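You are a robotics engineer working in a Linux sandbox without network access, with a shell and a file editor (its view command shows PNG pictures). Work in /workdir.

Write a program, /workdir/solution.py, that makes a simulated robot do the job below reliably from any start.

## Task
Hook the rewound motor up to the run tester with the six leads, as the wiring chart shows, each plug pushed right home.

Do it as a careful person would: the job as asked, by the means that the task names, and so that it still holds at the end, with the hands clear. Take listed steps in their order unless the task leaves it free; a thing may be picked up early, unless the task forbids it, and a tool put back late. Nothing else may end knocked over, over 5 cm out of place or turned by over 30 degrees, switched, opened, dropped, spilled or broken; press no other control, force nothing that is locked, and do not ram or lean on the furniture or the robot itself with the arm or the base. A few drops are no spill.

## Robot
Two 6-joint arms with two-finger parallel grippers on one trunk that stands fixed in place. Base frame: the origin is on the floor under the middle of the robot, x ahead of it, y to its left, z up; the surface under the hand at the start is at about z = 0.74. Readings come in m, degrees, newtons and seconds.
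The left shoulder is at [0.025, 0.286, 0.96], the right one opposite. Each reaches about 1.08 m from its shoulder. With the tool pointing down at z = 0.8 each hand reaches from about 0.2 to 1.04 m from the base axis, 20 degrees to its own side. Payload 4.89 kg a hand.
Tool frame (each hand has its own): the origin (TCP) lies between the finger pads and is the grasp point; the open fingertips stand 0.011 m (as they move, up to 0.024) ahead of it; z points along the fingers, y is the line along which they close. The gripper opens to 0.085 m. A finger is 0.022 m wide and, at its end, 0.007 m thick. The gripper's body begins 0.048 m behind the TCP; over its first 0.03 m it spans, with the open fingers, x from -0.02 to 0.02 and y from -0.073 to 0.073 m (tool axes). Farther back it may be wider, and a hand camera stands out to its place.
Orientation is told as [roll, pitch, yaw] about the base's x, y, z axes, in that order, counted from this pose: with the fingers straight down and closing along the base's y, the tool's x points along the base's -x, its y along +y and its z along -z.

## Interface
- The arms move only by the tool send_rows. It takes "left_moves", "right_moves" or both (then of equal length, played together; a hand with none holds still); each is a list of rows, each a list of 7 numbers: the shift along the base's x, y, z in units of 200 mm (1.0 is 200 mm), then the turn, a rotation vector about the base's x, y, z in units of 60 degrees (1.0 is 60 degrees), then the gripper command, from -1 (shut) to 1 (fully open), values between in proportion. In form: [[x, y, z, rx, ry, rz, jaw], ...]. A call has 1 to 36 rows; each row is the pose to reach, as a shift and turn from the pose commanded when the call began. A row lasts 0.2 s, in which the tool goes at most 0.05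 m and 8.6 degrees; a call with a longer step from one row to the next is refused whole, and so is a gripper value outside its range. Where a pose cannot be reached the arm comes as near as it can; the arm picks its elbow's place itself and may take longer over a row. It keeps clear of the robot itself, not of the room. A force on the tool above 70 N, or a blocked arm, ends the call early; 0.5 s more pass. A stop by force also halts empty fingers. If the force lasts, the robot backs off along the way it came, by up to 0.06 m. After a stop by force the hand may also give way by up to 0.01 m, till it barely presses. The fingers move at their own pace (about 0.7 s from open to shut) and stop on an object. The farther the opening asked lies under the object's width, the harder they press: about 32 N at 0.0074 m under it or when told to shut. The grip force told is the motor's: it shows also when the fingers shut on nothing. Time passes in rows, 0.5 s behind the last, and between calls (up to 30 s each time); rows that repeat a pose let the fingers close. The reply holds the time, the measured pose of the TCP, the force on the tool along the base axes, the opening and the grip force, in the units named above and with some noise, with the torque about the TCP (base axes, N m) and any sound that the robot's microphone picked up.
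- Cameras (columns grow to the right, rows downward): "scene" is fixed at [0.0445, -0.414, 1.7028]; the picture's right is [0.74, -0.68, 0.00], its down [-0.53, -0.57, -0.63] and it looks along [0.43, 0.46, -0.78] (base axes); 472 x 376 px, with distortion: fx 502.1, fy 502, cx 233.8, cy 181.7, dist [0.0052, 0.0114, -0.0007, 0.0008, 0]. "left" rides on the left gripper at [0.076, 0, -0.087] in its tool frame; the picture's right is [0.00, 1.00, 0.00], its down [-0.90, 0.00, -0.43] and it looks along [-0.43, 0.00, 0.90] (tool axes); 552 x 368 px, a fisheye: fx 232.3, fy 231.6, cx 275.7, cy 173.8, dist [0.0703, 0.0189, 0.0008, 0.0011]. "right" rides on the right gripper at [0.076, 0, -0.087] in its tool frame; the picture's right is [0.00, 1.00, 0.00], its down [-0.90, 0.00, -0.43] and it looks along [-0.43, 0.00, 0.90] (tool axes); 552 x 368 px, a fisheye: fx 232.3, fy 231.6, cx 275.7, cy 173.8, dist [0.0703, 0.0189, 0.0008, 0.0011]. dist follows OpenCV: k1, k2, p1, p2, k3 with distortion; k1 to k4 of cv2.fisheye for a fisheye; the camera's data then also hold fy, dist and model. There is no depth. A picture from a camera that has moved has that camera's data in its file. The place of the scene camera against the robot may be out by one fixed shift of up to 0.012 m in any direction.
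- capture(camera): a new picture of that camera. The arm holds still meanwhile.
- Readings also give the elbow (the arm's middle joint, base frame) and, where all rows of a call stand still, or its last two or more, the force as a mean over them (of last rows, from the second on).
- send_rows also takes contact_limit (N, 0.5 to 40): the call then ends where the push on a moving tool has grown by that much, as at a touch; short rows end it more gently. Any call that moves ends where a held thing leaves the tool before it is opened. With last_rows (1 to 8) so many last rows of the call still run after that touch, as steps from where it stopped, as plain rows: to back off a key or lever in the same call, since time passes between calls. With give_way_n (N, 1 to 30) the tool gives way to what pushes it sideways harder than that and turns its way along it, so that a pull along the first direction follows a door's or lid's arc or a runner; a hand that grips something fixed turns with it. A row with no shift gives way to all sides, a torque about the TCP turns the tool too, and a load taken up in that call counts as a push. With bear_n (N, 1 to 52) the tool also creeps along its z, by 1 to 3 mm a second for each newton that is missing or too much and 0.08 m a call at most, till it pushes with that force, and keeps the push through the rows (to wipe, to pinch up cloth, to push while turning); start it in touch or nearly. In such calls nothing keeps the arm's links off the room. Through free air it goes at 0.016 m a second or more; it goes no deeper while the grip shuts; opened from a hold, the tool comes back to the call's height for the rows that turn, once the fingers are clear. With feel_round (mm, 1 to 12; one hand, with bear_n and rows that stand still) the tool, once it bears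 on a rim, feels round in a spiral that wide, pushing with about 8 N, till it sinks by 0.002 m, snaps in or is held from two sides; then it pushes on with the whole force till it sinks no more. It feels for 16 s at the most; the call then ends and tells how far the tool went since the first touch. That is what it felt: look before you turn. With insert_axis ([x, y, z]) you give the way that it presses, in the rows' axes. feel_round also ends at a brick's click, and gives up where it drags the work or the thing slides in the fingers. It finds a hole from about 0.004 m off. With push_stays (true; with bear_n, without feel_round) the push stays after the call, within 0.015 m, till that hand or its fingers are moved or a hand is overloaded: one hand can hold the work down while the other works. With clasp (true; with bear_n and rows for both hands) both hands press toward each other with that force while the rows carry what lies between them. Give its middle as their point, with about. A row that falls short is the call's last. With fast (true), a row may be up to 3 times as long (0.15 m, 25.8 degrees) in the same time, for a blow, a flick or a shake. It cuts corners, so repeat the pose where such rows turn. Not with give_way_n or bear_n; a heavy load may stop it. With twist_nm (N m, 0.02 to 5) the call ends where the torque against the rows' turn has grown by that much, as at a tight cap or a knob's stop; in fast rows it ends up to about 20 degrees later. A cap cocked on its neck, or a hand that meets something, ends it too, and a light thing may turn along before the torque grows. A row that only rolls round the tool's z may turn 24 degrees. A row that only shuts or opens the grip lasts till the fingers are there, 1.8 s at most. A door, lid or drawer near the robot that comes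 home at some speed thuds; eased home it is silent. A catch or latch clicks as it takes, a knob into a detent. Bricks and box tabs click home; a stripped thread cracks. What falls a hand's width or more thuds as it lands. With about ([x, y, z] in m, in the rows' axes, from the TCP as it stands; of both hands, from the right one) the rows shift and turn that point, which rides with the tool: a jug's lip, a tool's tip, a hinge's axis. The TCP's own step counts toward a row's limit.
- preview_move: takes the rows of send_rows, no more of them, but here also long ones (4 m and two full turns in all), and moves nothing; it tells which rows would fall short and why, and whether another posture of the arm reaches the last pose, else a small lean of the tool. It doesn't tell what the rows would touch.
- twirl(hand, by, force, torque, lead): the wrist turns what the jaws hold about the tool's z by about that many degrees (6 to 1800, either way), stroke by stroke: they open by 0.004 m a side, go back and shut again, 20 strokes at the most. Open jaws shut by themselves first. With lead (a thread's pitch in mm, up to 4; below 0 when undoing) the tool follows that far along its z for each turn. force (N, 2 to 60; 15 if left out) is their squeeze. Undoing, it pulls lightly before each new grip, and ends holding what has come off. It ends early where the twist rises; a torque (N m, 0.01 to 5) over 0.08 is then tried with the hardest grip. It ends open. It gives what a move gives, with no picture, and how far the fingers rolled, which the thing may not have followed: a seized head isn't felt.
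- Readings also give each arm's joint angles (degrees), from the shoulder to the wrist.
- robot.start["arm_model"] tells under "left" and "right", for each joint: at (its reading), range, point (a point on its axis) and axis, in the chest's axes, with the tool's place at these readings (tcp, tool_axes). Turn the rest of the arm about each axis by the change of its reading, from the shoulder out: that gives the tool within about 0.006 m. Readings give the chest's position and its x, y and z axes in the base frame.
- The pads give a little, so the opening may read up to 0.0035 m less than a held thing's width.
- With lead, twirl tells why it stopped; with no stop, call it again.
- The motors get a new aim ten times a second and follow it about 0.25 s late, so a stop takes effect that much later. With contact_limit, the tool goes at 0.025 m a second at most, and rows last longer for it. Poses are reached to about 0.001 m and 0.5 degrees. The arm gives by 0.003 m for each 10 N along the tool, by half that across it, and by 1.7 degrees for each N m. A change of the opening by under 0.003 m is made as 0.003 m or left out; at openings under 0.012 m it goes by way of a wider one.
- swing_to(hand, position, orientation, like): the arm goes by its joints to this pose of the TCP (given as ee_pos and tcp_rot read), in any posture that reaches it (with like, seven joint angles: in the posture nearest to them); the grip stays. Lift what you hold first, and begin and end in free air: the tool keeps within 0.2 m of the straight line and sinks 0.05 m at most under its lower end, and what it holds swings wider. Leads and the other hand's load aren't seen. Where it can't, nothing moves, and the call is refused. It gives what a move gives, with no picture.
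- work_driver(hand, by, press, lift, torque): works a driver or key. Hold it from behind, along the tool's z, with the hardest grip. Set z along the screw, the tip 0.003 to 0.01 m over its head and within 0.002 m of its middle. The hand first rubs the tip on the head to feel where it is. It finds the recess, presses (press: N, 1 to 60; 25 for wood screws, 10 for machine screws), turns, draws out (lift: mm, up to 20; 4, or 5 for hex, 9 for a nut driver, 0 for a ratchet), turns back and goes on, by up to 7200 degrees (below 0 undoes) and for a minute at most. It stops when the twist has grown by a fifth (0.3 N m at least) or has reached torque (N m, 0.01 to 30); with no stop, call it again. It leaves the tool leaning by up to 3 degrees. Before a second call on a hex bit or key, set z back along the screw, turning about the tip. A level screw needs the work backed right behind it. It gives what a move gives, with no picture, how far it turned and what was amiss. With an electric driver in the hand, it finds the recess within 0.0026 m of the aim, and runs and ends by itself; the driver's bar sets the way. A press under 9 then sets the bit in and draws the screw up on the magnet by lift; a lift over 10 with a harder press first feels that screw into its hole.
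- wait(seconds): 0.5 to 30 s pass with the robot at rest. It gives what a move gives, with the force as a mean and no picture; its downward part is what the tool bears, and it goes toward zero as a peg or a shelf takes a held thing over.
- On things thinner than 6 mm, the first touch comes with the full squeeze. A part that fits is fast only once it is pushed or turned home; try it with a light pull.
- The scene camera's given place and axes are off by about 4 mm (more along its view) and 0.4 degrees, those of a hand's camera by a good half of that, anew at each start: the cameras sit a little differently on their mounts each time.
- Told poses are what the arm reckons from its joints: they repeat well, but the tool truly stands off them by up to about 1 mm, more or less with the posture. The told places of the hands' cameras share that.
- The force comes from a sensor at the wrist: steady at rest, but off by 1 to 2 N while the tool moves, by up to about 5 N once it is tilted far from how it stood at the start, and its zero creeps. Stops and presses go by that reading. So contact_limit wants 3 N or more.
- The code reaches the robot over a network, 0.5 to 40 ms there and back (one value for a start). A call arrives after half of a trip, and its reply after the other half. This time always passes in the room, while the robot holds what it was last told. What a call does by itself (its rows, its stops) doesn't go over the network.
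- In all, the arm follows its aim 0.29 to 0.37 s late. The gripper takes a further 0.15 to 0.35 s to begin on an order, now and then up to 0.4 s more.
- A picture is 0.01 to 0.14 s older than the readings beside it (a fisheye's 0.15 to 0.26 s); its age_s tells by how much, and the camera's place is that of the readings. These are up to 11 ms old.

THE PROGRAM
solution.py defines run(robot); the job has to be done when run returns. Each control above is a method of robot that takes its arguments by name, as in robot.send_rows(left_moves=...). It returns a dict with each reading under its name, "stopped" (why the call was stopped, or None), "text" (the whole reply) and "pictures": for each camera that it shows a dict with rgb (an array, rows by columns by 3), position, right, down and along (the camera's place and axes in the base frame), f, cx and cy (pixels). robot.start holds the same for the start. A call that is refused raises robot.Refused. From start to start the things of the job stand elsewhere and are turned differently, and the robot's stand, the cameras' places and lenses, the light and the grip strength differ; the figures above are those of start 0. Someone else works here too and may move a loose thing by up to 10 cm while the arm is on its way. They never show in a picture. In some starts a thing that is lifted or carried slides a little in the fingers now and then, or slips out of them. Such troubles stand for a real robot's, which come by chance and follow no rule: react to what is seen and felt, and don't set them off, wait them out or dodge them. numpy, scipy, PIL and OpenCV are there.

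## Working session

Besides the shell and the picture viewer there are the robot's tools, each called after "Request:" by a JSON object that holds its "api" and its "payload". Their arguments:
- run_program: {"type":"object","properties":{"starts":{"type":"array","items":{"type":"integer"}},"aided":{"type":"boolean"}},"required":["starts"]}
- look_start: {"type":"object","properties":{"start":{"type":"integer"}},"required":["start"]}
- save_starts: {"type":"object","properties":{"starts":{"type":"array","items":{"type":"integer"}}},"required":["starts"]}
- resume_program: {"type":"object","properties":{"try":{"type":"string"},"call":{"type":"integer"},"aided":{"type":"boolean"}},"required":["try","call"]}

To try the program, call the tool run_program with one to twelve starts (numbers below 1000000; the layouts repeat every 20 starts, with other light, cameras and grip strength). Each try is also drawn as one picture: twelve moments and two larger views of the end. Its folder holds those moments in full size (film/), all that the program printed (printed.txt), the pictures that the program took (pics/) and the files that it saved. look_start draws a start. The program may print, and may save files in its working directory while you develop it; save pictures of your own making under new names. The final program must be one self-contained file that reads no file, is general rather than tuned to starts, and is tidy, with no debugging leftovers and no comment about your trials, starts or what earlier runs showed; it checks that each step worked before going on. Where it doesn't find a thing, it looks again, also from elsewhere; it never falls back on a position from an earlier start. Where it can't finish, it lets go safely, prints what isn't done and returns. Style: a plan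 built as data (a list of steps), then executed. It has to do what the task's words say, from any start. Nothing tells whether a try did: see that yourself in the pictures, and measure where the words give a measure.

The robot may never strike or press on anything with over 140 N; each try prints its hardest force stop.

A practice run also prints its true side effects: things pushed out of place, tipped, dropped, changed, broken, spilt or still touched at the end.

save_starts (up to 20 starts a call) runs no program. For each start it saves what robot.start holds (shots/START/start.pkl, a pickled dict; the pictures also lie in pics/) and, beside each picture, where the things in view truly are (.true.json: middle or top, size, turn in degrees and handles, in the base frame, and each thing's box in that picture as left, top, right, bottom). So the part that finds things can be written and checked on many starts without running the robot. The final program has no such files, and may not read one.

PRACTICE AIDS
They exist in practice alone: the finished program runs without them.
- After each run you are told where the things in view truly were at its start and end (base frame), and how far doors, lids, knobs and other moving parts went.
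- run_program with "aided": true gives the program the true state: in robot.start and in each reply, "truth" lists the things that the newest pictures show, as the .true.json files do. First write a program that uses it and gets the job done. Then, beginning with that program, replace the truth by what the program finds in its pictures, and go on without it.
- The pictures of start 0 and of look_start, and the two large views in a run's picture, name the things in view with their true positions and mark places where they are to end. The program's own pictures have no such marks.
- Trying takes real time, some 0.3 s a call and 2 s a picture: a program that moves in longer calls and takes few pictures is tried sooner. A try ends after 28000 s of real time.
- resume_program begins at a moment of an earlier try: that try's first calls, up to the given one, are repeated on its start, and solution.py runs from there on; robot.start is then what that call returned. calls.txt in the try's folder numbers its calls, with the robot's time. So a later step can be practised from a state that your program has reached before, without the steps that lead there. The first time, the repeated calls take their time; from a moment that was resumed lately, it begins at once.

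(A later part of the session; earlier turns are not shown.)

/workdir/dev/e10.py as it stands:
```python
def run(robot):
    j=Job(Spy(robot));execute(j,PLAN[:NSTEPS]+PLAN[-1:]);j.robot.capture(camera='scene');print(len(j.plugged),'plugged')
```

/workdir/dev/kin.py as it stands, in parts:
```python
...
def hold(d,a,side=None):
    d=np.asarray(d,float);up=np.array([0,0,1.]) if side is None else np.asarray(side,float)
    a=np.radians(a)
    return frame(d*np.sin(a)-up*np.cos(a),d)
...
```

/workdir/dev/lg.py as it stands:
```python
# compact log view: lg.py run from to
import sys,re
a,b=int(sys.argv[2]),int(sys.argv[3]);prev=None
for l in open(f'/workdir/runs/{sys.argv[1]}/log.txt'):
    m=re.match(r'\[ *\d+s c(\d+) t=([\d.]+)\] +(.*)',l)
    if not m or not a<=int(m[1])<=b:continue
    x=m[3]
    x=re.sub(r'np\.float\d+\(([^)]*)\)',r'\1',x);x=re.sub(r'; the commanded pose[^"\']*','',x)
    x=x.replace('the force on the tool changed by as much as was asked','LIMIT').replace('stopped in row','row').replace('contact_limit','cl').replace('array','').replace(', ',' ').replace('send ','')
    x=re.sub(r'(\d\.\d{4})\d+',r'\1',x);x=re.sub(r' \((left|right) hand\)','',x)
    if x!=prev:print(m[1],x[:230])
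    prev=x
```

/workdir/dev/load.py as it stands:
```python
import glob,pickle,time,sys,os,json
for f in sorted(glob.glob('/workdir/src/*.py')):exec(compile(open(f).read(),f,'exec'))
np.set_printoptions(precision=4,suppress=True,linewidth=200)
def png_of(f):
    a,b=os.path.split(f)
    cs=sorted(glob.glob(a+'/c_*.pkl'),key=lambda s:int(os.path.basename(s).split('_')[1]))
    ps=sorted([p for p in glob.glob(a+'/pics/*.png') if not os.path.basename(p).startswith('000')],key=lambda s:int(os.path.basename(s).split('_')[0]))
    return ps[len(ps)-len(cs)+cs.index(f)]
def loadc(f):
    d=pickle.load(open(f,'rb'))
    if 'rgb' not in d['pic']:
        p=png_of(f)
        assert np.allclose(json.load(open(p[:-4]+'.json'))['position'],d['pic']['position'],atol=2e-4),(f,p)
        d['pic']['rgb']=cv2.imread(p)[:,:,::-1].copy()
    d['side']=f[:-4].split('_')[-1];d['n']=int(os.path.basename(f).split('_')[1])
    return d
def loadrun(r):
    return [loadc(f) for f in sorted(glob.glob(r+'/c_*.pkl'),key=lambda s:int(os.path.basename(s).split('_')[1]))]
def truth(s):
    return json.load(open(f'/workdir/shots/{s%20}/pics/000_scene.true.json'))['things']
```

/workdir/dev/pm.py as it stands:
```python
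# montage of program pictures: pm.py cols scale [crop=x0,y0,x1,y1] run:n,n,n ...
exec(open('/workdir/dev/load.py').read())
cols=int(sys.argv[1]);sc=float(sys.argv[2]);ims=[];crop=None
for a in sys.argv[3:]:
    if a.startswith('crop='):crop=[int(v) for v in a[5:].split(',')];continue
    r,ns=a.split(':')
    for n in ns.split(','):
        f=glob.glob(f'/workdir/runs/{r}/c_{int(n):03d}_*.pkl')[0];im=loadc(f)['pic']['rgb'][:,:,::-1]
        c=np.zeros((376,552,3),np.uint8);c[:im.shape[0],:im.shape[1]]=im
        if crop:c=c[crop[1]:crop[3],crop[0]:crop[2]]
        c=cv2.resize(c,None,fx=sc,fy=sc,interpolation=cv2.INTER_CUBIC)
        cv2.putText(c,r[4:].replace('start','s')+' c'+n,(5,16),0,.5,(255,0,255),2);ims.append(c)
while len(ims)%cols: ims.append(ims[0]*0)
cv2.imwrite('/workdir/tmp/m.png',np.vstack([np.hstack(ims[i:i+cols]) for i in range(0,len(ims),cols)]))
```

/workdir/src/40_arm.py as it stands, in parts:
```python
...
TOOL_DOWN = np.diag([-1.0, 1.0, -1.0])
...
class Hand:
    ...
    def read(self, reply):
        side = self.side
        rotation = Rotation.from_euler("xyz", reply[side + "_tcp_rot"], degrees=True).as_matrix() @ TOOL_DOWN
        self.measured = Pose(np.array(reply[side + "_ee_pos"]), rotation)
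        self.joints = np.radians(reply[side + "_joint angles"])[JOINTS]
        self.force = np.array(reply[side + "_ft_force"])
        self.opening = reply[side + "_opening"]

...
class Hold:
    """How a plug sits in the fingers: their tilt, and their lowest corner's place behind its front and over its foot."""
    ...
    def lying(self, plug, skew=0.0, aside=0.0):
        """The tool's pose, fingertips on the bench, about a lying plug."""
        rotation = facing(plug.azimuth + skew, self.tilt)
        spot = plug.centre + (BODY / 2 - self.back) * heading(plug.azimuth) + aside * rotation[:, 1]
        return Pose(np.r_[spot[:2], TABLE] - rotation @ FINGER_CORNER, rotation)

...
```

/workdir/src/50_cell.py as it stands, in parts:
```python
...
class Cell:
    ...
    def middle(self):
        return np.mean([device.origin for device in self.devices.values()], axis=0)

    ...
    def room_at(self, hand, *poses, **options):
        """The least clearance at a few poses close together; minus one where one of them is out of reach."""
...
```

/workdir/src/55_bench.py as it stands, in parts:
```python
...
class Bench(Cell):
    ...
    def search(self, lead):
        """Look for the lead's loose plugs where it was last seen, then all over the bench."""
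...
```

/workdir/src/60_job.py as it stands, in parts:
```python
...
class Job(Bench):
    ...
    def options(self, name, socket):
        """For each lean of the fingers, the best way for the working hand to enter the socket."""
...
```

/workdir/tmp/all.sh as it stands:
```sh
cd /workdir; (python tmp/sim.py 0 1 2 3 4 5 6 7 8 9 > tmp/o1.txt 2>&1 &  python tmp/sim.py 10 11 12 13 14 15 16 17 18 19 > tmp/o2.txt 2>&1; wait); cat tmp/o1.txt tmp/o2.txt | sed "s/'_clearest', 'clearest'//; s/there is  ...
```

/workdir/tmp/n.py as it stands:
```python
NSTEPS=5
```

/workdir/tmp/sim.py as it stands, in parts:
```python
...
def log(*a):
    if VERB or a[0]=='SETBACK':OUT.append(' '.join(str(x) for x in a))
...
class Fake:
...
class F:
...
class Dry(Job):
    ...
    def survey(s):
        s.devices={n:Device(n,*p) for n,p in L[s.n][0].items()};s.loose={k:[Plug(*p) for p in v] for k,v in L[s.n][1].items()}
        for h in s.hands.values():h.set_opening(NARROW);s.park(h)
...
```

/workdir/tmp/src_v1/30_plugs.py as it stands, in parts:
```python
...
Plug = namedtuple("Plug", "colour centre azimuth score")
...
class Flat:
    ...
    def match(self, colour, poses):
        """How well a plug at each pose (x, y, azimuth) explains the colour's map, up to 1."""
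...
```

```bash
cd /workdir
cat > dev/sum.py <<'E'
# summary of a run's log: sum.py run [pattern]
import sys,re,glob
pat=re.compile(sys.argv[2] if len(sys.argv)>2 else '=====|SETBACK|grasp|left the tool|brace')
for f in sorted(glob.glob(f'/workdir/runs/{sys.argv[1]}*/log.txt')):
    print('##',f.split('/')[3]);o=''
    for l in open(f):
        m=re.match(r'\[ *\d+s c(\d+) t=([\d.]+)\] +(.*)',l)
        if m and pat.search(m[3]):
            x=re.sub(r'np\.float\d+\(([^)]*)\)',r'\1',m[3]);x=re.sub(r'(\d\.\d{3})\d+',r'\1',x).replace('array','').replace('plug_in ','').replace("'",'')
            o+=('\n' if '=====' in x else ' | ')+m[1]+' '+x.replace('===== ','')[:150]
    print(o[1:])
E
python dev/sum.py 014_start4; python dev/sum.py 014_start1/; python dev/sum.py 014_start1; python dev/lg.py 014_start7 20 112 | cut -c1-170
```

```text
## 014_start4
0 survey
26 red tester | 29 grasp right 1.43 [ 0.536 -0.041] 87 tilt 45 spin 10 skew -20 (0.0, 0) | 57 brace cost 0.0 | 60 brace touch 0.6
79 red motor | 82 grasp right 0.78 [ 0.493  -0.362] -76 tilt 45 spin 15 skew 0 (0.0, 0)
121 yellow tester | 123 grasp right 3.71 [0.557 0.241] -91 tilt 35 spin 10 skew 40 (0.0, 0) | 141 brace cost 0.41 | 144 brace touch 0.7
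169 yellow motor | 172 grasp right 0.78 [ 0.460 -0.281] -65 tilt 45 spin 15 skew 0 (0.0, 0) | 224 send R1 p=[0.656, 0.208, 0.916] r=[-0.1, -47.0, -3.2] F=[-0.7, -0.7, 0.8] o=0.0  [stopped in row 1 (right hand): the held thing left the tool; the com | 227 SETBACK (yellow, motor) the plug slipped out of the fingers
230 yellow motor | 276 SETBACK (yellow, motor) no loose plug of the lead is to be seen
277 yellow motor | 310 SETBACK (yellow, motor) no plug of the lead can be taken
311 yellow motor | 343 SETBACK (yellow, motor) no plug of the lead can be taken
344 yellow motor | 376 SETBACK (yellow, motor) no plug of the lead can be taken
377 withdraw
## 014_start1
0 survey
26 red tester | 29 grasp right 0.77 [ 0.555 -0.046] 84 tilt 45 spin 10 skew 0 (0.0, 0) | 56 brace cost 0.0 | 59 brace touch 0.2
78 red motor | 81 grasp right 0.77 [ 0.525 -0.436] -84 tilt 45 spin 15 skew 0 (0.0, 0)
120 yellow tester | 122 grasp right 0.35 [0.513 0.035] -84 tilt 45 spin 10 skew 0 (0.0, 0) | 142 brace cost 0.26 | 145 brace touch 0.4
158 yellow motor | 161 grasp right 0.8 [ 0.549 -0.428 ] -75 tilt 45 spin 15 skew 0 (0.0, 0)
206 withdraw
## 014_start14
0 survey
30 red tester | 32 grasp right 1.1 [ 0.413 -0.066] 102 tilt 45 spin 10 skew -10 (0.0, 0) | 59 brace cost 0.02 | 62 brace touch 0.5
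74 red motor | 77 grasp right 0.81 [ 0.379 -0.431] -85 tilt 55 spin 15 skew -10 (0.0, 0)
114 yellow tester | 116 grasp right 0.38 [0.362 0.081] -88 tilt 45 spin 10 skew 0 (0.0, 0) | 136 brace cost 0.0 | 139 brace touch 0.2
152 yellow motor | 155 grasp right 1.39 [ 0.401 -0.447] -70 tilt 55 spin 15 skew -10 (0.0, 0)
193 withdraw
20 R21 p=[0.4 -0.1752 0.8709] r=[-4.9 36.8 161.0] F=[-1.8 0.5 -4.2] o=0.0203  
21 R4 p=[0.4056 -0.1374 0.8255] r=[-0.1 39.9 175.7] F=[-2.1 0.7 -4.1] o=0.0203  
22 cap right
23 R11 p=[0.4544 -0.075 0.8754] r=[-0.1 25.3 116.1] F=[-0.4 -0.4 -1.6] o=0.0203  
24 cap right
25 R9 p=[0.5202 0.1571 0.9617] r=[0.0 11.5 149.9] F=[-0.8 0.5 -1.2] o=0.0203  
26 cap right
27 R11 p=[0.5777 0.184 0.9603] r=[0.0 12.1 80.0] F=[0.2 0.0 -0.5] o=0.0203  
28 cap right
29 R13 p=[0.6147 0.1297 0.9779] r=[0.1 5.2 -0.1] F=[-0.5 1.0 0.2] o=0.0203  
30 cap right
30 mounts {'left': ([ 0.0023 -0.0001 -0.0018 -0.0038 -0.0001 -0.0017]) 'right': ([0.0007 0.0003 0.0007 0.002  0.003  0.0006])} {'motor': ([  0.5687   0.1303 -17.5096]) 't
30 loose {'red': [(([ 0.4764 -0.1911]) 93 0.96) (([ 0.4365 -0.194 ]) 92 0.96)] 'yellow': [(([0.3472 0.1066]) -98 0.96) (([0.3067 0.1066]) -98 0.95)] 'blue': [(([ 0.4556 -
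30 ===== plug_in red tester
30 first cost 0.67 0.0
31 R13 p=[0.4383 -0.2502 0.8752] r=[0.1 11.9 -87.6] F=[-0.1 0.2 -0.2] o=0.0203  
32 cap right
32 shown red [(([ 0.4362 -0.1935]) 93 0.97) (([ 0.4759 -0.1918]) 93 0.97)]
32 grasp right 0.62 [ 0.4362 -0.1935] 93 tilt 45 spin 10 skew 0 (0.0 0)
33 R6 p=[0.437 -0.2077 0.8252] r=[-0.1 45.2 -87.0] F=[-1.0 0.4 -0.5] o=0.0203  
34 R4 p=[0.4373 -0.2091 0.7793] r=[-0.2 45.1 -87.0] F=[-1.5 1.0 -0.6] o=0.0203  
35 R8 p=[0.4375 -0.2092 0.7649] r=[-0.1 45.2 -87.0] F=[-1.0 1.1 -0.3] o=0.0203 {'cl': 4} ["row 7: LIMIT's line as far along as the tool go"]
35 touch 0.5
36 R1 p=[0.4372 -0.2094 0.7658] r=[-0.2 45.1 -87.1] F=[-1.0 0.8 -0.8] o=0.0203  
37 R1 p=[0.4372 -0.2094 0.7659] r=[-0.2 45.1 -87.1] F=[-1.2 0.7 -0.2] o=0.012  
38 cap right
38 landing [-0.13 -0.46] 0.009
39 R3 p=[0.4374 -0.2089 0.807] r=[0.0 27.0 -87.2] F=[-0.9 0.4 -1.2] o=0.012  
40 R2 p=[0.4374 -0.2088 0.8257] r=[0.2 11.6 -87.1] F=[-0.4 1.1 -0.9] o=0.012  
41 R3 p=[0.4369 -0.2091 0.9217] r=[0.1 11.6 -87.1] F=[-0.6 0.3 -0.4] o=0.012  
42 R3 p=[0.4374 -0.2084 1.0166] r=[0.1 11.6 -86.4] F=[-0.8 0.2 -1.3] o=0.012  
43 R3 p=[0.4374 -0.2087 1.0436] r=[-0.2 15.0 -63.2] F=[0.1 -0.8 -0.2] o=0.012  
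44 R3 p=[0.4374 -0.2089 1.0713] r=[0.1 17.6 -40.0] F=[-0.3 0.3 -0.2] o=0.012  
45 R3 p=[0.4372 -0.2084 1.0996] r=[-0.1 20.9 -16.7] F=[0.4 -0.7 1.4] o=0.012  
46 R3 p=[0.4375 -0.2087 1.1268] r=[-0.1 23.9 6.5] F=[0.6 0.3 2.0] o=0.012  
47 R3 p=[0.4374 -0.209 1.1545] r=[-0.1 26.6 29.6] F=[0.6 0.8 1.0] o=0.012  
48 R3 p=[0.437 -0.2085 1.1826] r=[-0.1 29.5 53.0] F=[0.7 0.6 0.9] o=0.012  
49 R3 p=[0.4376 -0.2083 1.2097] r=[-0.3 32.7 75.9] F=[-0.3 1.2 -0.7] o=0.012  
50 R3 p=[0.4378 -0.2086 1.2369] r=[-0.2 35.7 99.2] F=[0.1 0.7 -1.6] o=0.012  
51 R3 p=[0.437 -0.2088 1.2643] r=[-0.1 38.6 122.4] F=[-0.2 1.2 -3.1] o=0.012  
52 R3 p=[0.4376 -0.2086 1.2926] r=[-0.1 41.6 145.8] F=[-1.2 1.5 -4.6] o=0.012  
53 R3 p=[0.4374 -0.2087 1.3199] r=[0.0 44.7 169.0] F=[-2.5 0.4 -5.5] o=0.012  
54 R18 p=[0.4254 -0.5073 1.3203] r=[0.0 44.4 123.4] F=[-0.7 2.0 -3.4] o=0.012  
55 cap scene
56 R23 p=[0.4543 -0.0734 0.8799] r=[-13.8 43.7 166.0] F=[-2.4 0.6 -4.6] o=0.012  
57 cap right
57 recheck tester ['L1' 'L2' 'L3' 'PE' 'T1' 'T2'] 6 [-0.7355 -0.5044  0.0831]
58 R4 p=[0.4732 -0.0543 0.81] r=[-13.8 43.7 166.1] F=[-2.3 1.3 -4.9] o=0.012  
58 brace cost 0.0
59 L21 p=[0.6203 -0.1076 0.9435] r=[0.1 -0.1 -60.0] F=[0.0 0.0 -0.2] o=0.0  
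60 L4 p=[0.6212 -0.1068 0.8998] r=[0.1 -0.1 -60.0] F=[-0.2 -0.2 0.3] o=0.0  
61 L8 p=[0.6213 -0.1071 0.8842] r=[0.1 0.0 -60.0] F=[0.0 -0.2 0.9] o=0.0 {'cl': 4} ["row 8: LIMIT's line as far along as the tool got"]
61 brace touch 0.7
62 L4 p=[0.6212 -0.1071 0.8842] r=[0.1 -0.1 -60.0] F=[-6.9 5.4 39.4] o=0.0 {'bear_n': 40 'push_stays': True} 
63 cap right
63 recheck tester ['L1' 'L2' 'L3' 'PE' 'T1' 'T2'] 6 [ 0.2454 -0.0638 -0.0426]
64 R5 p=[0.5043 -0.0569 0.809] r=[-14.0 44.4 165.8] F=[-2.7 1.1 -5.1] o=0.012  
65 cap right
66 R2 p=[0.5197 -0.0558 0.811] r=[-13.3 42.5 166.5] F=[-4.3 1.8 -4.9] o=0.012 {'bear_n': 10 'feel_round': 5} ['the right tool went since the first touch: [0.0134 0.0014 0
66 tip [10.   2.2 -0.1] 1.6
67 R1 p=[0.5198 -0.0558 0.8111] r=[-13.1 42.2 166.7] F=[-13.7 1.7 -3.1] o=0.012  
67 tip [10.   2.2 -0.3] 11.0
68 R1 p=[0.5201 -0.0558 0.8113] r=[-13.0 42.0 166.8] F=[-17.0 1.3 -2.9] o=0.012  
68 tip [10.2  2.3 -0.3] 14.3
69 R1 p=[0.5201 -0.0559 0.8113] r=[-13.0 42.1 166.9] F=[-3.4 1.9 -3.8] o=0.012  
70 R1 p=[0.5201 -0.0554 0.8113] r=[-13.0 42.2 166.4] F=[-3.0 0.7 -5.1] o=0.0184  
71 R4 p=[0.4944 -0.0518 0.8013] r=[-13.0 42.2 166.4] F=[-2.2 0.5 -4.7] o=0.0184  
72 R1 p=[0.4945 -0.0522 0.8018] r=[-13.0 42.2 166.9] F=[-1.0 0.6 -4.8] o=0.0061  
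72 tip [10.4  2.3  0.6] -1.7
73 R1 p=[0.4945 -0.0521 0.8016] r=[-12.9 42.1 167.0] F=[-9.8 -0.1 -3.7] o=0.0061  
73 tip [10.4  2.4  0.2] 7.0
74 R1 p=[0.4947 -0.0519 0.8017] r=[-12.6 41.7 167.0] F=[-20.3 0.4 -1.8] o=0.0061  
74 tip [10.5  2.3 -0.2] 17.5
75 R1 p=[0.4984 -0.0526 0.802] r=[-12.6 41.7 166.9] F=[-19.3 -1.4 -1.2] o=0.0061  ['heard: snap']
75 tip [14.2  1.8  0.1] 16.4
76 R1 p=[0.4986 -0.053 0.8019] r=[-12.6 41.8 167.1] F=[-2.7 0.8 -3.4] o=0.0061  
77 R1 p=[0.4985 -0.0524 0.8018] r=[-12.6 41.9 166.6] F=[-2.1 0.5 -4.7] o=0.0207  
78 R5 p=[0.4778 -0.0529 0.872] r=[-12.6 41.9 166.6] F=[-1.9 0.7 -5.3] o=0.0207  
79 cap right
80 L4 p=[0.6209 -0.1069 0.9231] r=[0.1 -0.1 -60.0] F=[0.1 -0.2 -0.5] o=0.0  
80 ===== plug_in red motor
80 first cost 0.91 0.0
81 L20 p=[0.2698 0.4396 1.2994] r=[-0.2 0.2 0.0] F=[0.4 0.0 -0.6] o=0.0207  
82 R14 p=[0.4297 -0.4123 0.8752] r=[0.0 11.4 90.2] F=[-1.0 0.1 -0.8] o=0.0207  
83 cap right
83 shown red [(([ 0.4189 -0.478 ]) -92 0.97)]
83 grasp right 0.97 [ 0.4189 -0.478 ] -92 tilt 55 spin 15 skew -10 (0.0 0)
84 R8 p=[0.4218 -0.4594 0.8223] r=[-0.3 55.3 77.4] F=[0.5 1.8 0.6] o=0.0239  
85 R4 p=[0.4212 -0.4589 0.7788] r=[0.5 55.0 78.1] F=[1.1 1.2 0.1] o=0.0239  
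86 R8 p=[0.4215 -0.4592 0.7627] r=[0.5 55.1 78.1] F=[1.1 1.6 1.4] o=0.0239 {'cl': 4} ["row 8: LIMIT's line as far along as the tool go"]
86 touch 0.2
87 R1 p=[0.4211 -0.459 0.7637] r=[0.6 55.0 78.2] F=[0.4 1.2 0.4] o=0.0239  
88 R1 p=[0.421 -0.459 0.7637] r=[0.6 55.0 78.2] F=[-0.1 1.1 0.6] o=0.012  
89 cap right
90 R3 p=[0.4213 -0.4591 0.8599] r=[0.6 55.0 78.2] F=[2.1 1.6 -0.8] o=0.012  
91 R3 p=[0.4127 -0.3833 0.9079] r=[0.0 55.1 55.4] F=[1.9 1.7 1.6] o=0.012  
92 R3 p=[0.4056 -0.3046 0.9545] r=[0.0 54.8 32.0] F=[3.0 1.2 2.8] o=0.012  
93 R3 p=[0.3977 -0.225 1.0004] r=[0.2 54.9 8.9] F=[2.3 0.8 2.8] o=0.012  
94 R3 p=[0.39 -0.1468 1.0468] r=[-0.4 54.9 -15.3] F=[1.4 1.5 3.0] o=0.012  
95 R3 p=[0.3886 -0.0823 1.0798] r=[-0.2 49.1 -32.7] F=[1.0 0.5 2.0] o=0.012  
96 R3 p=[0.4103 -0.0621 1.0744] r=[-0.2 25.9 -32.5] F=[-0.7 0.7 1.5] o=0.012  
97 R3 p=[0.4327 -0.0425 1.0686] r=[-0.3 2.5 -32.5] F=[-0.9 -0.3 -0.4] o=0.012  
98 R3 p=[0.4549 -0.0224 1.063] r=[-0.4 -21.1 -32.5] F=[-1.5 -0.2 -1.6] o=0.012  
99 R3 p=[0.4844 0.0232 1.0493] r=[-0.2 -35.3 -32.7] F=[-1.0 1.1 -2.9] o=0.012  
100 R3 p=[0.5243 0.1059 1.0223] r=[-0.2 -35.3 -32.7] F=[-1.3 0.3 -2.4] o=0.012  
101 R3 p=[0.5442 0.1862 0.9754] r=[-0.2 -35.3 -32.8] F=[-1.1 0.2 -2.9] o=0.012  
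102 R2 p=[0.5443 0.1862 0.9751] r=[-0.2 -35.3 -32.7] F=[-0.8 0.4 -2.9] o=0.012  
103 cap right
103 recheck motor ['U' 'P1' 'P2'] 3 [-0.6972 -0.2536 -0.001 ]
104 R5 p=[0.5443 0.1863 0.9456] r=[-0.2 -34.7 -32.3] F=[-1.9 1.1 -2.9] o=0.012  
105 cap right
106 R2 p=[0.544 0.1872 0.9286] r=[0.0 -35.5 -32.5] F=[-1.2 0.6 -2.4] o=0.012 {'bear_n': 10 'feel_round': 5} ['the right tool went since the first touch: [-0.0005 0.0003 -
106 tip [ -0.1   0.7 -11.7] 0.5
107 R1 p=[0.5439 0.1872 0.9286] r=[0.1 -35.7 -32.6] F=[-2.3 -1.0 2.9] o=0.012  
107 tip [ -0.    0.7 -11.6] 5.8
108 R1 p=[0.5437 0.1874 0.9283] r=[0.2 -36.0 -32.7] F=[-2.6 -1.8 8.7] o=0.012  
108 tip [ -0.    0.8 -11.8] 11.6
109 R1 p=[0.5438 0.1875 0.9278] r=[0.2 -36.0 -32.7] F=[-4.1 -1.1 11.7] o=0.012  
109 tip [  0.1   0.9 -12.3] 14.6
110 R1 p=[0.5438 0.1874 0.9278] r=[0.3 -35.9 -32.8] F=[-1.2 -0.6 -5.0] o=0.012  
111 R1 p=[0.544 0.1875 0.9282] r=[0.3 -35.9 -32.8] F=[-1.4 1.4 -3.0] o=0.0184  
112 R4 p=[0.5555 0.1802 0.9507] r=[0.3 -35.9 -32.8] F=[-1.5 0.8 -3.5] o=0.0184  
```

```bash
cd /workdir; python dev/lg.py 014_start4 190 232 | cut -c1-230 | sed "s/{'bear_n': 10 'feel_round': 5}/FEEL/"; python dev/pm.py 3 1 014_start4:178,193,195,208,213,228
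```

```text
190 R3 p=[0.6509 0.2145 0.9711] r=[0.0 -44.9 -3.9] F=[-1.8 -1.0 -0.8] o=0.012  
191 R1 p=[0.651 0.2145 0.9712] r=[0.0 -44.9 -3.9] F=[-1.6 -1.3 -0.8] o=0.012  
192 cap right
192 recheck motor ['W' 'P1' 'P2'] 3 [-0.894   0.1424 -0.484 ]
193 R5 p=[0.6502 0.2165 0.941] r=[0.0 -44.9 -3.9] F=[-1.6 -0.7 -0.1] o=0.012  
194 cap right
195 R2 p=[0.6508 0.2114 0.9351] r=[0.8 -45.8 -1.6] F=[1.7 2.8 7.4] o=0.012 FEEL ['the right tool went since the first touch: [0.0007 -0.0052 -0.0036]']
196 cap right
197 R6 p=[0.6497 0.2102 0.9608] r=[0.1 -45.1 -1.1] F=[-1.5 -0.6 -1.6] o=0.0115  
198 R3 p=[0.6491 0.2151 0.9661] r=[-0.8 -44.1 -3.6] F=[-1.4 -0.4 -1.1] o=0.0115  
199 cap right
199 recheck motor ['P1' 'P2'] 2 [ 0.2429 -0.0401  0.222 ]
200 R5 p=[0.6505 0.2151 0.9419] r=[0.2 -45.0 -3.8] F=[-1.4 -0.9 -0.5] o=0.0115  
201 cap right
202 R2 p=[0.655 0.2119 0.9313] r=[0.8 -45.7 -3.3] F=[-0.3 3.3 6.5] o=0.0115 FEEL ['the right tool went since the first touch: [0.0048 -0.0032 -0.0036]']
202 tip [ 4.3 -3.8 -4.8] 7.0
203 R1 p=[0.6553 0.2118 0.931] r=[0.9 -46.0 -3.4] F=[-0.5 2.1 12.3] o=0.0115  
203 tip [ 4.8 -4.  -5. ] 12.8
204 R1 p=[0.6558 0.2117 0.9307] r=[1.0 -46.2 -3.6] F=[1.5 2.6 13.8] o=0.0115  
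204 tip [ 5.4 -4.2 -5.2] 14.3
205 R1 p=[0.6557 0.2117 0.9307] r=[0.8 -46.2 -3.4] F=[-1.2 1.7 7.9] o=0.0115  
206 R1 p=[0.6557 0.2116 0.9306] r=[0.8 -46.2 -3.4] F=[-1.7 -0.1 -1.1] o=0.0176  
207 R4 p=[0.6662 0.2097 0.952] r=[0.8 -45.7 -3.4] F=[-1.3 -1.1 -1.5] o=0.0176  
208 R1 p=[0.666 0.2096 0.9537] r=[0.1 -46.0 -3.0] F=[-2.0 -1.0 1.6] o=0.0035  
209 R1 p=[0.6662 0.2095 0.9522] r=[0.1 -45.6 -3.0] F=[-1.8 -0.5 -1.0] o=0.0179  
210 R2 p=[0.6661 0.2098 0.948] r=[0.2 -45.7 -3.0] F=[-1.9 -0.9 -0.6] o=0.0179  
211 R1 p=[0.6661 0.2098 0.948] r=[0.2 -45.7 -3.0] F=[-1.7 -0.9 -0.8] o=0.0  
212 R1 p=[0.6661 0.2098 0.948] r=[0.2 -45.7 -3.0] F=[-1.6 -1.1 -0.8] o=0.0179  
213 R2 p=[0.6663 0.2097 0.9439] r=[0.1 -45.7 -3.0] F=[-1.4 -0.9 -0.4] o=0.0179  
214 R1 p=[0.6663 0.2097 0.9438] r=[0.1 -45.7 -3.0] F=[-1.4 -0.8 -0.4] o=0.0029  
214 tip [  4.2  -5.9 -10. ] 0.1
215 R1 p=[0.6671 0.2097 0.9407] r=[0.1 -45.6 -3.0] F=[-1.5 -0.5 -0.3] o=0.0029  
215 tip [  4.8  -6.  -13.1] 0.2
216 R1 p=[0.6669 0.2098 0.9373] r=[0.1 -45.7 -3.0] F=[-1.6 0.0 -0.9] o=0.0029  
216 tip [  4.8  -5.9 -16.5] -0.4
217 R1 p=[0.6671 0.2097 0.9339] r=[0.1 -45.7 -3.0] F=[-1.4 -0.4 -0.2] o=0.0029  
217 tip [  4.9  -6.  -19.9] 0.3
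218 R1 p=[0.667 0.2099 0.9308] r=[0.1 -45.7 -3.0] F=[-1.6 -0.6 -0.4] o=0.0029  
218 tip [  4.9  -5.8 -23. ] 0.1
219 R1 p=[0.6669 0.2101 0.927] r=[0.1 -45.7 -3.0] F=[-1.9 -0.4 -0.4] o=0.0029  
219 tip [  4.8  -5.6 -26.8] 0.1
220 R1 p=[0.6665 0.2102 0.9235] r=[0.1 -45.7 -3.0] F=[-1.7 -0.3 -0.4] o=0.0029  
220 tip [  4.5  -5.4 -30.3] 0.1
221 R1 p=[0.6665 0.2092 0.9192] r=[-0.7 -45.3 -2.4] F=[-1.8 -0.3 -0.4] o=0.0029  
222 R1 p=[0.6664 0.2093 0.9192] r=[-0.7 -45.3 -2.4] F=[-1.6 -0.4 -0.8] o=0.0176  
223 R4 p=[0.6594 0.2089 0.9163] r=[0.0 -47.1 -3.0] F=[9.2 -1.3 23.9] o=0.0176  
224 R1 p=[0.6562 0.2081 0.9161] r=[-0.1 -47.0 -3.2] F=[-0.7 -0.7 0.8] o=0.0  ['row 1: the held thing left the tool']
225 cap right
226 R6 p=[0.6564 0.2079 0.946] r=[0.0 -46.7 -3.3] F=[-1.5 -0.8 -1.1] o=0.0  
227 R3 p=[0.6517 0.2152 0.9714] r=[0.2 -44.6 -4.0] F=[-1.3 -0.9 -1.1] o=0.0  
227 SETBACK ('yellow' 'motor') the plug slipped out of the fingers
228 cap scene
229 R1 p=[0.6517 0.2152 0.9714] r=[0.2 -44.6 -3.9] F=[-1.3 -0.7 -1.1] o=0.0208  
230 R4 p=[0.6509 0.2154 1.031] r=[0.2 -44.6 -3.9] F=[-1.7 -0.8 -1.0] o=0.0208  
230 ===== plug_in yellow motor
231 R21 p=[0.6194 0.2147 0.9911] r=[-6.4 15.0 156.3] F=[0.1 -0.3 -0.3] o=0.0208  
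232 R5 p=[0.6149 0.2146 0.9858] r=[-0.4 11.9 179.8] F=[0.1 -0.3 -0.2] o=0.0208  Traceback (most recent call last):
  File "/workdir/dev/pm.py", line 8, in <module>
    f=glob.glob(f'/workdir/runs/{r}/c_{int(n):03d}_*.pkl')[0];im=loadc(f)['pic']['rgb'][:,:,::-1]
      ~~~~~~~~~~~~~~~~~~~~~~~~~~~~~~~~~~~~~~~~~~~~~~~~~~~~^^^
IndexError: list index out of range
```

```bash
cd /workdir; grep -E "cap " runs/014_start4/log.txt | sed -E 's/.* c([0-9]+) .*cap (.).*/\1\2/' | tr '\n' ' ' | cut -c1-330; python dev/pm.py 3 1.1 014_start4:178,192,194,196,201,228
```

```text
2l 3r 5l 6r 10l 12l 14l 16l 18l 22r 24r 26r 29r 35r 54s 56r 62r 64r 78r 82r 88r 101r 103r 121r 123r 129r 138s 140r 146r 148r 168r 172r 178r 192r 194r 196r 199r 201r 225r 228s 233r 235r 237r 239r 244l 249r 251r 254r 256r 258r 260r 262r 264r 267l 270r 272r 274r 276r 277s 280r 282r 284r 286r 291l 296r 298r 301r 303r 305r 307r 310r 
```

View /workdir/tmp/m.png

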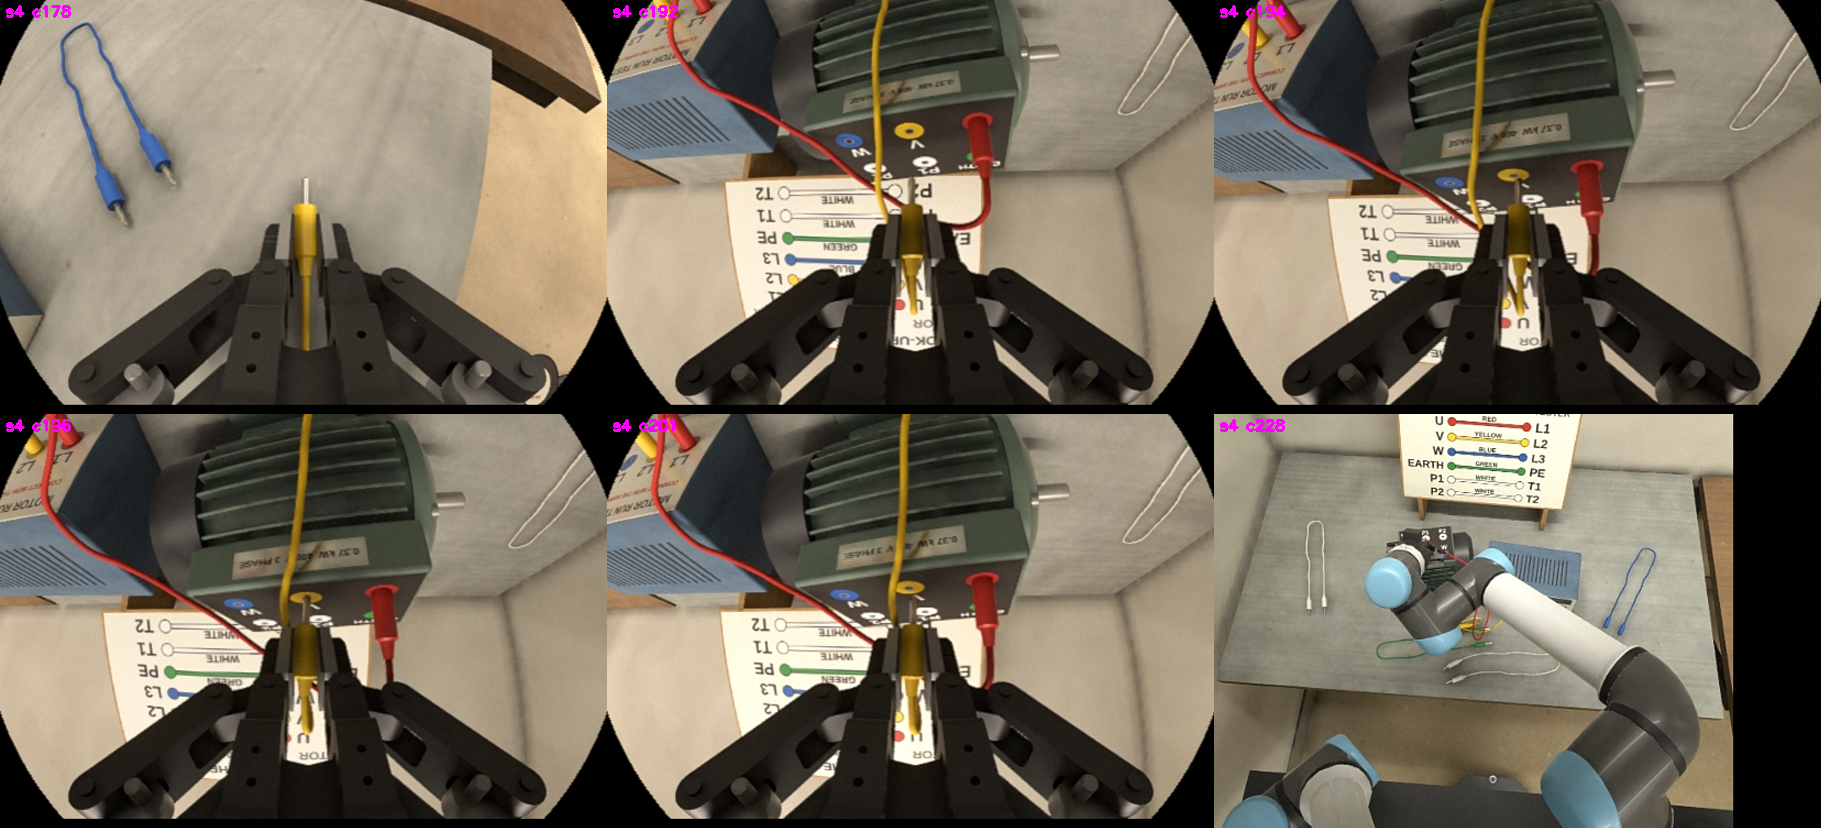

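```bash
cd /workdir; cat > dev/ins.py <<'E'
# insertion statistics: ins.py run
import sys,re,glob,numpy as np
for f in sorted(glob.glob(f'/workdir/runs/{sys.argv[1]}*/log.txt')):
    print('##',f.split('/')[3]);cur=None;L=[]
    for l in open(f):
        m=re.match(r'\[ *\d+s c(\d+) t=([\d.]+)\] +(.*)',l)
        if not m:continue
        x=m[3];t=float(m[2])
        if '=====' in x:name=' '.join(x.split()[2:]);rc=''
        if x.startswith('grasp'):g=re.search(r'tilt (\d+) spin (\S+) skew (\S+)',x).groups()
        if x.startswith('recheck'):rc=re.sub(r"[\[\]',]|recheck \w+",'',re.sub(r'(\.\d)\d+',r'\1',x));rc=re.sub(' +',' ',rc)
        if 'feel_round' in x:
            w=re.search(r'first touch: \[(.*?)\]',x);cur=dict(c=m[1],n=name,g=g,dt=t-tp,w=(np.array(eval(w[1]))*1000).round(1) if w else None,ok='sank' in x,tips=[],rc=rc,snap=None,o=[]);L.append(cur)
        if cur and x.startswith('tip'):
            v=[float(a) for a in re.findall(r'-?\d+\.?\d*',x)];cur['tips'].append(v)
        if cur and 'heard: snap' in x and cur['snap'] is None:cur['snap']=len(cur['tips'])
        tp=t
    for c in L:
        T=np.array(c['tips']) if c['tips'] else None;ax=0 if 'tester' in c['n'] else 2
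        print(c['c'],c['n'][:14].ljust(14),'t%s s%s k%s'%c['g'],'feel %2.0fs'%c['dt'],'ok' if c['ok'] else 'NO',T[0,:3] if T is not None else c['w'],
              '' if T is None else 'Fmax %.0f end %.1f'%(T[:,3].max(),abs(T[-1,ax])),'' if c['snap'] is not None else 'NOSNAP','|',c['rc'] if len(sys.argv)>2 else '')
E
python dev/ins.py 014 r
```

```text
## 014_start1
64 red tester     t45 s10 k0 feel  6s ok [11.5  0.5  0.7] Fmax 18 end 16.4  |  L1 L2 L3 PE T1 T2 6 0.6 0.2 -0.0
103 red motor      t45 s15 k0 feel 18s NO [  6.9  -2.2 -11.7] Fmax 17 end 21.6  |  U P1 P2 3 -4.4 -0.0 0.2 
150 yellow tester  t45 s10 k0 feel  6s ok [13.   0.4  1.1] Fmax 12 end 16.8  |  L2 L3 PE T1 T2 5 0.6 -0.5 -0.0
183 yellow motor   t45 s15 k0 feel 18s NO [-4.9  2.8 -1.6]  NOSNAP |  P1 P2 2 -0.2 -0.3 -0.0
190 yellow motor   t45 s15 k0 feel 18s NO [  6.1  -1.4 -14.2] Fmax 14 end 21.7  |  P1 P2 2 -0.0 -0.0 0.1
## 014_start14
67 red tester     t45 s10 k-10 feel  7s ok [13.4  0.   1.6] Fmax 10 end 16.1  |  L1 L2 L3 PE T1 T2 6 -0.0 0.2 -0.1 
99 red motor      t55 s15 k-10 feel  4s ok [ 0.6  0.3 -9.5] Fmax 18 end 15.1  |  U P1 P2 3 -0.5 -0.2 0.0
144 yellow tester  t45 s10 k0 feel  6s ok [12.5  0.   1.9] Fmax 12 end 16.5  |  L2 L3 PE T1 T2 5 0.2 -0.0 -0.1
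177 yellow motor   t55 s15 k-10 feel  4s ok [ 0.1  0.6 -8.3] Fmax 23 end 15.2  |  P1 P2 2 0.1 0.1 0.0
## 014_start4
65 red tester     t45 s10 k-20 feel  5s ok [11.9 -0.2 -1.6] Fmax 20 end 17.0  |  L1 L2 L3 PE T1 T2 6 -0.0 -0.4 -0.0
104 red motor      t45 s15 k0 feel  4s ok [ 0.2 -1.6 -8.9] Fmax 26 end 15.1  |  U P1 P2 3 -1.9 1.3 -0.0 
149 yellow tester  t35 s10 k40 feel  4s ok [ 2.8 -0.5  0.8] Fmax 14 end 17.0  |  L2 L3 PE T1 T2 5 0.2 -0.3 -0.0
195 yellow motor   t45 s15 k0 feel 18s NO [ 0.7 -5.2 -3.6]  NOSNAP |  W P1 P2 3 -0.8 0.1 -0.4 
202 yellow motor   t45 s15 k0 feel 18s NO [ 4.3 -3.8 -4.8] Fmax 14 end 30.3 NOSNAP |  P1 P2 2 0.2 -0.0 0.2 
## 014_start7
66 red tester     t45 s10 k0 feel  6s ok [10.   2.2 -0.1] Fmax 18 end 14.2  |  L1 L2 L3 PE T1 T2 6 0.2 -0.0 -0.0
106 red motor      t55 s15 k-10 feel  3s ok [ -0.1   0.7 -11.7] Fmax 15 end 15.9  |  U P1 P2 3 -0.6 -0.2 -0.0 
150 yellow tester  t45 s10 k0 feel  5s ok [12.8  1.  -0. ] Fmax 12 end 16.6  |  L2 L3 PE T1 T2 5 -0.1 -0.2 -0.0
185 yellow motor   t55 s15 k0 feel  4s ok [  0.3   1.1 -12. ] Fmax 26 end 17.4  |  W P1 P2 3 -0.1 -0.0 -0.0
```

```bash
cd /workdir; python dev/sum.py 014_start4 'shown|SETB|first cost' | tr '|' '\n' | awk '$1>228' | cut -c1-140 | head -30; python dev/pm.py 3 1.1 014_start4:233,235,237,280,307,310
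```

```text
 233 shown yellow [(([0.561, 0.098]), 110, 0.68)] 
 235 shown yellow [] 
 237 shown yellow [] 
 239 shown yellow [(([0.597, 0.013 ]), -10, 0.77), (([0.553, 0.131]), -116, 0.66)] 
 244 shown yellow [] 
 249 shown yellow [] 
 251 shown yellow [] 
 254 shown yellow [] 
 256 shown yellow [] 
 258 shown yellow [] 
 260 shown yellow [(([0.565, 0.089]), -68, 0.75), (([0.527, 0.186]), 99, 0.7), (([0.559, 0.008 ]), -15, 0.69)] 
 262 shown yellow [] 
 264 shown yellow [(([0.595, 0.014 ]), -11, 0.81), (([0.553, 0.133 ]), -116, 0.66)] 
 267 shown yellow [] 
 270 shown yellow [] 
 272 shown yellow [] 
 274 shown yellow [] 
 276 shown yellow [] 
 276 SETBACK (yellow, motor) no loose plug of the lead is to be seen 
 280 shown yellow [(([0.564, 0.089]), -74, 0.68)] 
 282 shown yellow [] 
 284 shown yellow [] 
 286 shown yellow [(([0.597, 0.013 ]), -10, 0.77)] 
 291 shown yellow [] 
 296 shown yellow [] 
 298 shown yellow [] 
 301 shown yellow [] 
 303 shown yellow [] 
 305 shown yellow [(([0.526, 0.185]), 98, 0.73)] 
 307 shown yellow [(([0.565, 0.089]), -68, 0.77), (([0.559, 0.008 ]), -15, 0.74), (([0.527, 0.184]), 101, 0.69)] 
```

View /workdir/tmp/m.png

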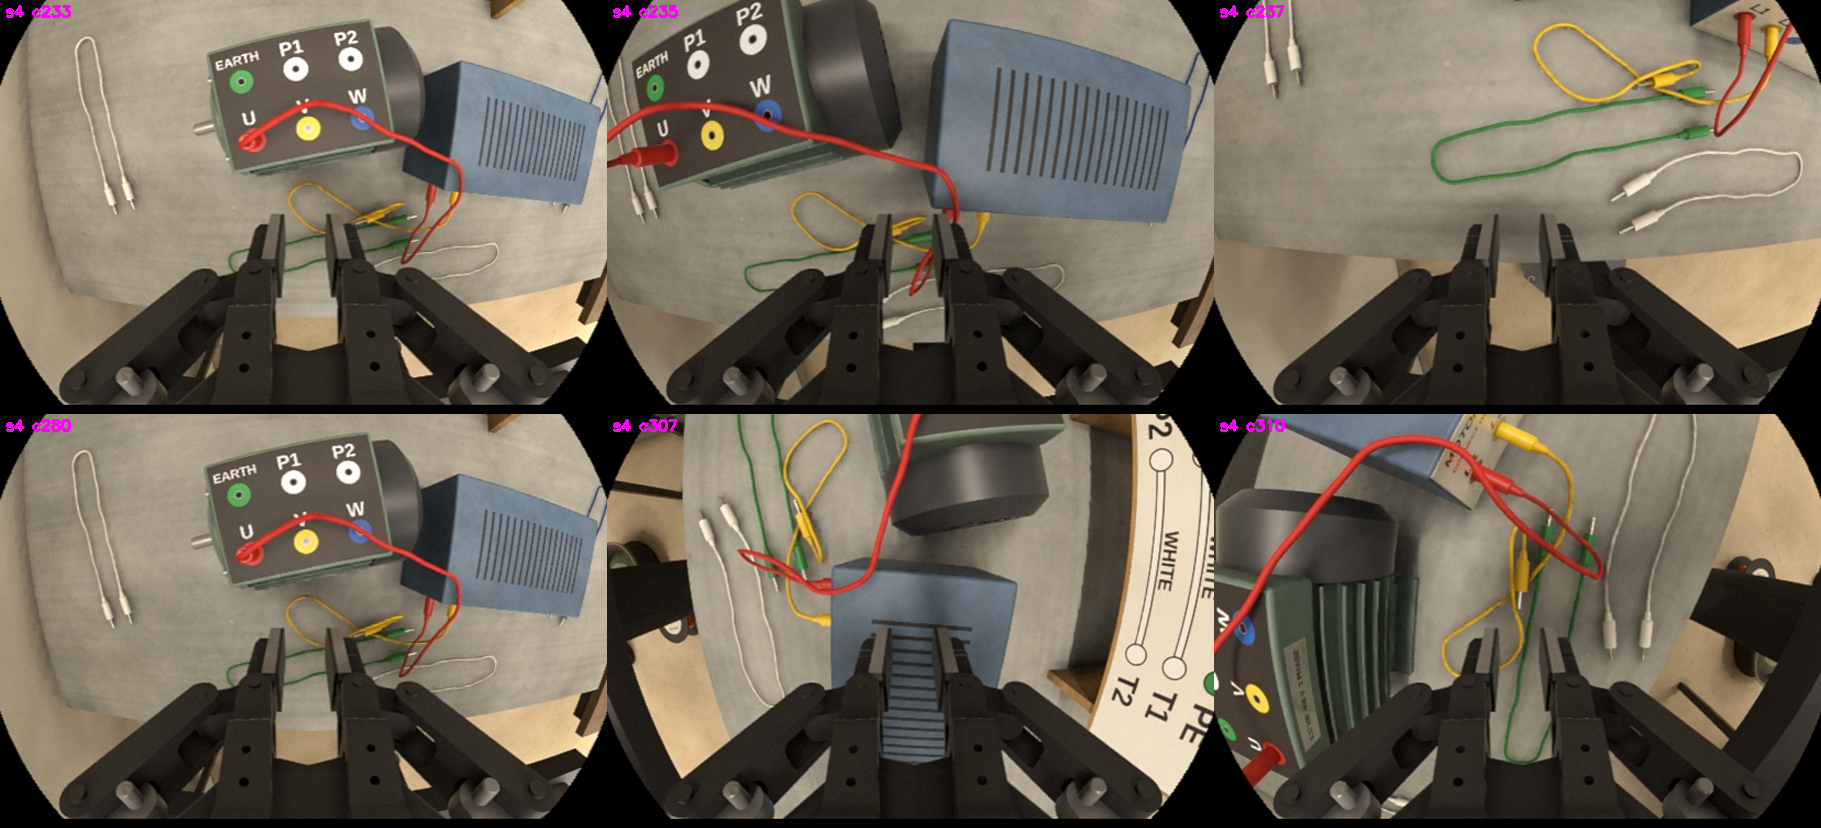

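```bash
cd /workdir; cat > tmp/f2.py <<'E'
exec(open('/workdir/dev/load.py').read())
import re
for f in sorted(glob.glob('runs/014*/log.txt')):
    R=[];F=[];T=[];ins=False
    for l in open(f):
        if 'feel_round' in l:ins=True
        if '=====' in l:ins=False
        m=re.search(r't=([\d.]+)\].* R\d+ p=(\[.*?\]) r=(\[.*?\]) F=(\[.*?\])',l)
        if m and not ins and 'contact' not in l:
            R.append(Rotation.from_euler('xyz',eval(m[3]),degrees=True).as_matrix()@TOOL_DOWN);F.append(eval(m[4]));T.append(float(m[1]))
    R=np.array(R);F=np.array(F);T=np.array(T)
    for name,A in (('R-R0',R-TOOL_DOWN),('R,I',np.concatenate([R,np.tile(np.eye(3),(len(R),1,1))],2))):
        for sel in (T<1e9,T<55):
            b=np.linalg.lstsq(A[sel].reshape(-1,A.shape[2]),F[sel].ravel(),rcond=None)[0];e=np.linalg.norm(F-A@b,axis=1)
            print(f[5:17],name,sel.sum(),b.round(1),'res med %.1f p95 %.1f max %.1f'%(np.median(e),np.percentile(e,95),e.max()))
E
python tmp/f2.py; cat > tmp/k1.py <<'E'
__name__='x'
exec(open('/workdir/tmp/sim.py').read())
for n in (1,4,7,10,11,18):
  r=Fake(n);j=Dry(r);j.n=n;j.survey();h=j.worker;o=[]
  for so in j.devices['motor'].model.sockets:
    o.append(so+':'+','.join('%d/%d/%.1f'%(x.hold.tilt,x.spin,x.cost) for x in j.options('motor',so)));j.plugged.add(('motor',so))
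  p=Plug('r',j.middle()+[-.13,-.45,.006],-80,1)
  print(n,*o,[round(j.room_at(h,Hold(t,.02).lying(p)),3) for t in (55,45)])
E
python tmp/k1.py
```

```text
014_start1/l R-R0 88 [-0.2 -0.1 -0.8] res med 1.3 p95 3.1 max 4.0
014_start1/l R-R0 7 [-0.3 -0.1 -1. ] res med 1.2 p95 3.1 max 4.2
014_start1/l R,I 88 [ 0.1 -0.3 -0.9 -0.5  0.1 -1.3] res med 1.2 p95 3.1 max 4.1
014_start1/l R,I 7 [-0.3 -0.  -0.9 -0.3  0.1 -1.2] res med 1.2 p95 3.4 max 4.4
014_start14/ R-R0 89 [-0.1 -0.1 -0. ] res med 1.8 p95 3.7 max 4.5
014_start14/ R-R0 9 [-0.2 -0.1  1.3] res med 1.7 p95 4.0 max 5.0
014_start14/ R,I 89 [-0.2  0.4  0.7  0.2  0.6 -0.4] res med 1.4 p95 3.1 max 4.4
014_start14/ R,I 9 [-0.6  0.   1.8  0.1  0.2  1.5] res med 1.5 p95 3.8 max 4.7
014_start4/l R-R0 157 [ 0.2  0.2 -1.9] res med 0.8 p95 1.9 max 9.7
014_start4/l R-R0 8 [ 0.1  0.5 -2.2] res med 1.0 p95 2.2 max 9.4
014_start4/l R,I 157 [ 0.2  0.1 -2.   0.1 -0.3 -1.9] res med 0.8 p95 1.9 max 9.6
014_start4/l R,I 8 [-0.3  0.5 -2.   0.3 -0.5 -1.9] res med 1.1 p95 2.2 max 9.4
014_start7/l R-R0 90 [ 0.  -0.4 -2. ] res med 2.0 p95 4.4 max 5.1
014_start7/l R-R0 9 [-0.1  0.1 -3.7] res med 2.4 p95 4.4 max 5.8
014_start7/l R,I 90 [ 0.6 -0.3 -2.1 -0.1  0.6 -2.8] res med 1.7 p95 4.3 max 4.9
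014_start7/l R,I 9 [-0.   0.1 -3.4 -0.  -0.1 -4.5] res med 2.4 p95 5.3 max 6.5
1 U:55/15/0.0,45/15/0.4 V:55/15/0.0,45/15/0.4 W:55/15/0.0,45/15/0.4 EARTH:55/0/0.4,45/0/1.5 P1:55/0/0.4,45/0/1.5 P2:55/0/0.4,45/-75/1.5 [np.float64(0.023), np.float64(0.028)]
4 U:55/15/0.0,45/15/0.4 V:55/15/0.0,45/15/0.4 W:55/15/0.0,45/15/0.4 EARTH:55/0/0.4,45/0/1.5 P1:55/0/0.4,45/0/1.5 P2:55/0/0.4,45/-75/1.5 [np.float64(0.023), np.float64(0.028)]
7 U:55/15/0.0,45/15/0.4 V:55/15/0.0,45/15/0.4 W:55/15/0.0,45/15/0.4 EARTH:55/0/0.4,45/0/1.5 P1:55/0/0.4,45/0/1.5 P2:55/0/0.4,45/-75/1.5 [np.float64(0.023), np.float64(0.028)]
10 U:55/15/0.0,45/15/0.4 V:55/15/0.0,45/15/0.4 W:55/15/0.0,45/15/0.4 EARTH:55/0/0.4,45/0/1.5 P1:55/0/0.4,45/0/1.5 P2:55/0/0.4,45/-75/1.5 [np.float64(0.023), np.float64(0.029)]
11 U:55/0/0.1,45/15/0.4 V:55/15/0.0,45/15/0.4 W:55/15/0.0,45/15/0.4 EARTH:55/0/0.5,45/0/1.5 P1:55/0/0.4,45/0/1.5 P2:55/0/0.4,45/-75/1.5 [np.float64(0.023), np.float64(0.028)]
18 U:55/15/0.0,45/15/0.4 V:55/15/0.0,45/15/0.4 W:55/15/0.0,45/15/0.4 EARTH:55/0/0.4,45/0/1.5 P1:55/0/0.4,45/0/1.5 P2:55/0/0.4,45/-75/1.5 [np.float64(0.023), np.float64(0.028)]
```

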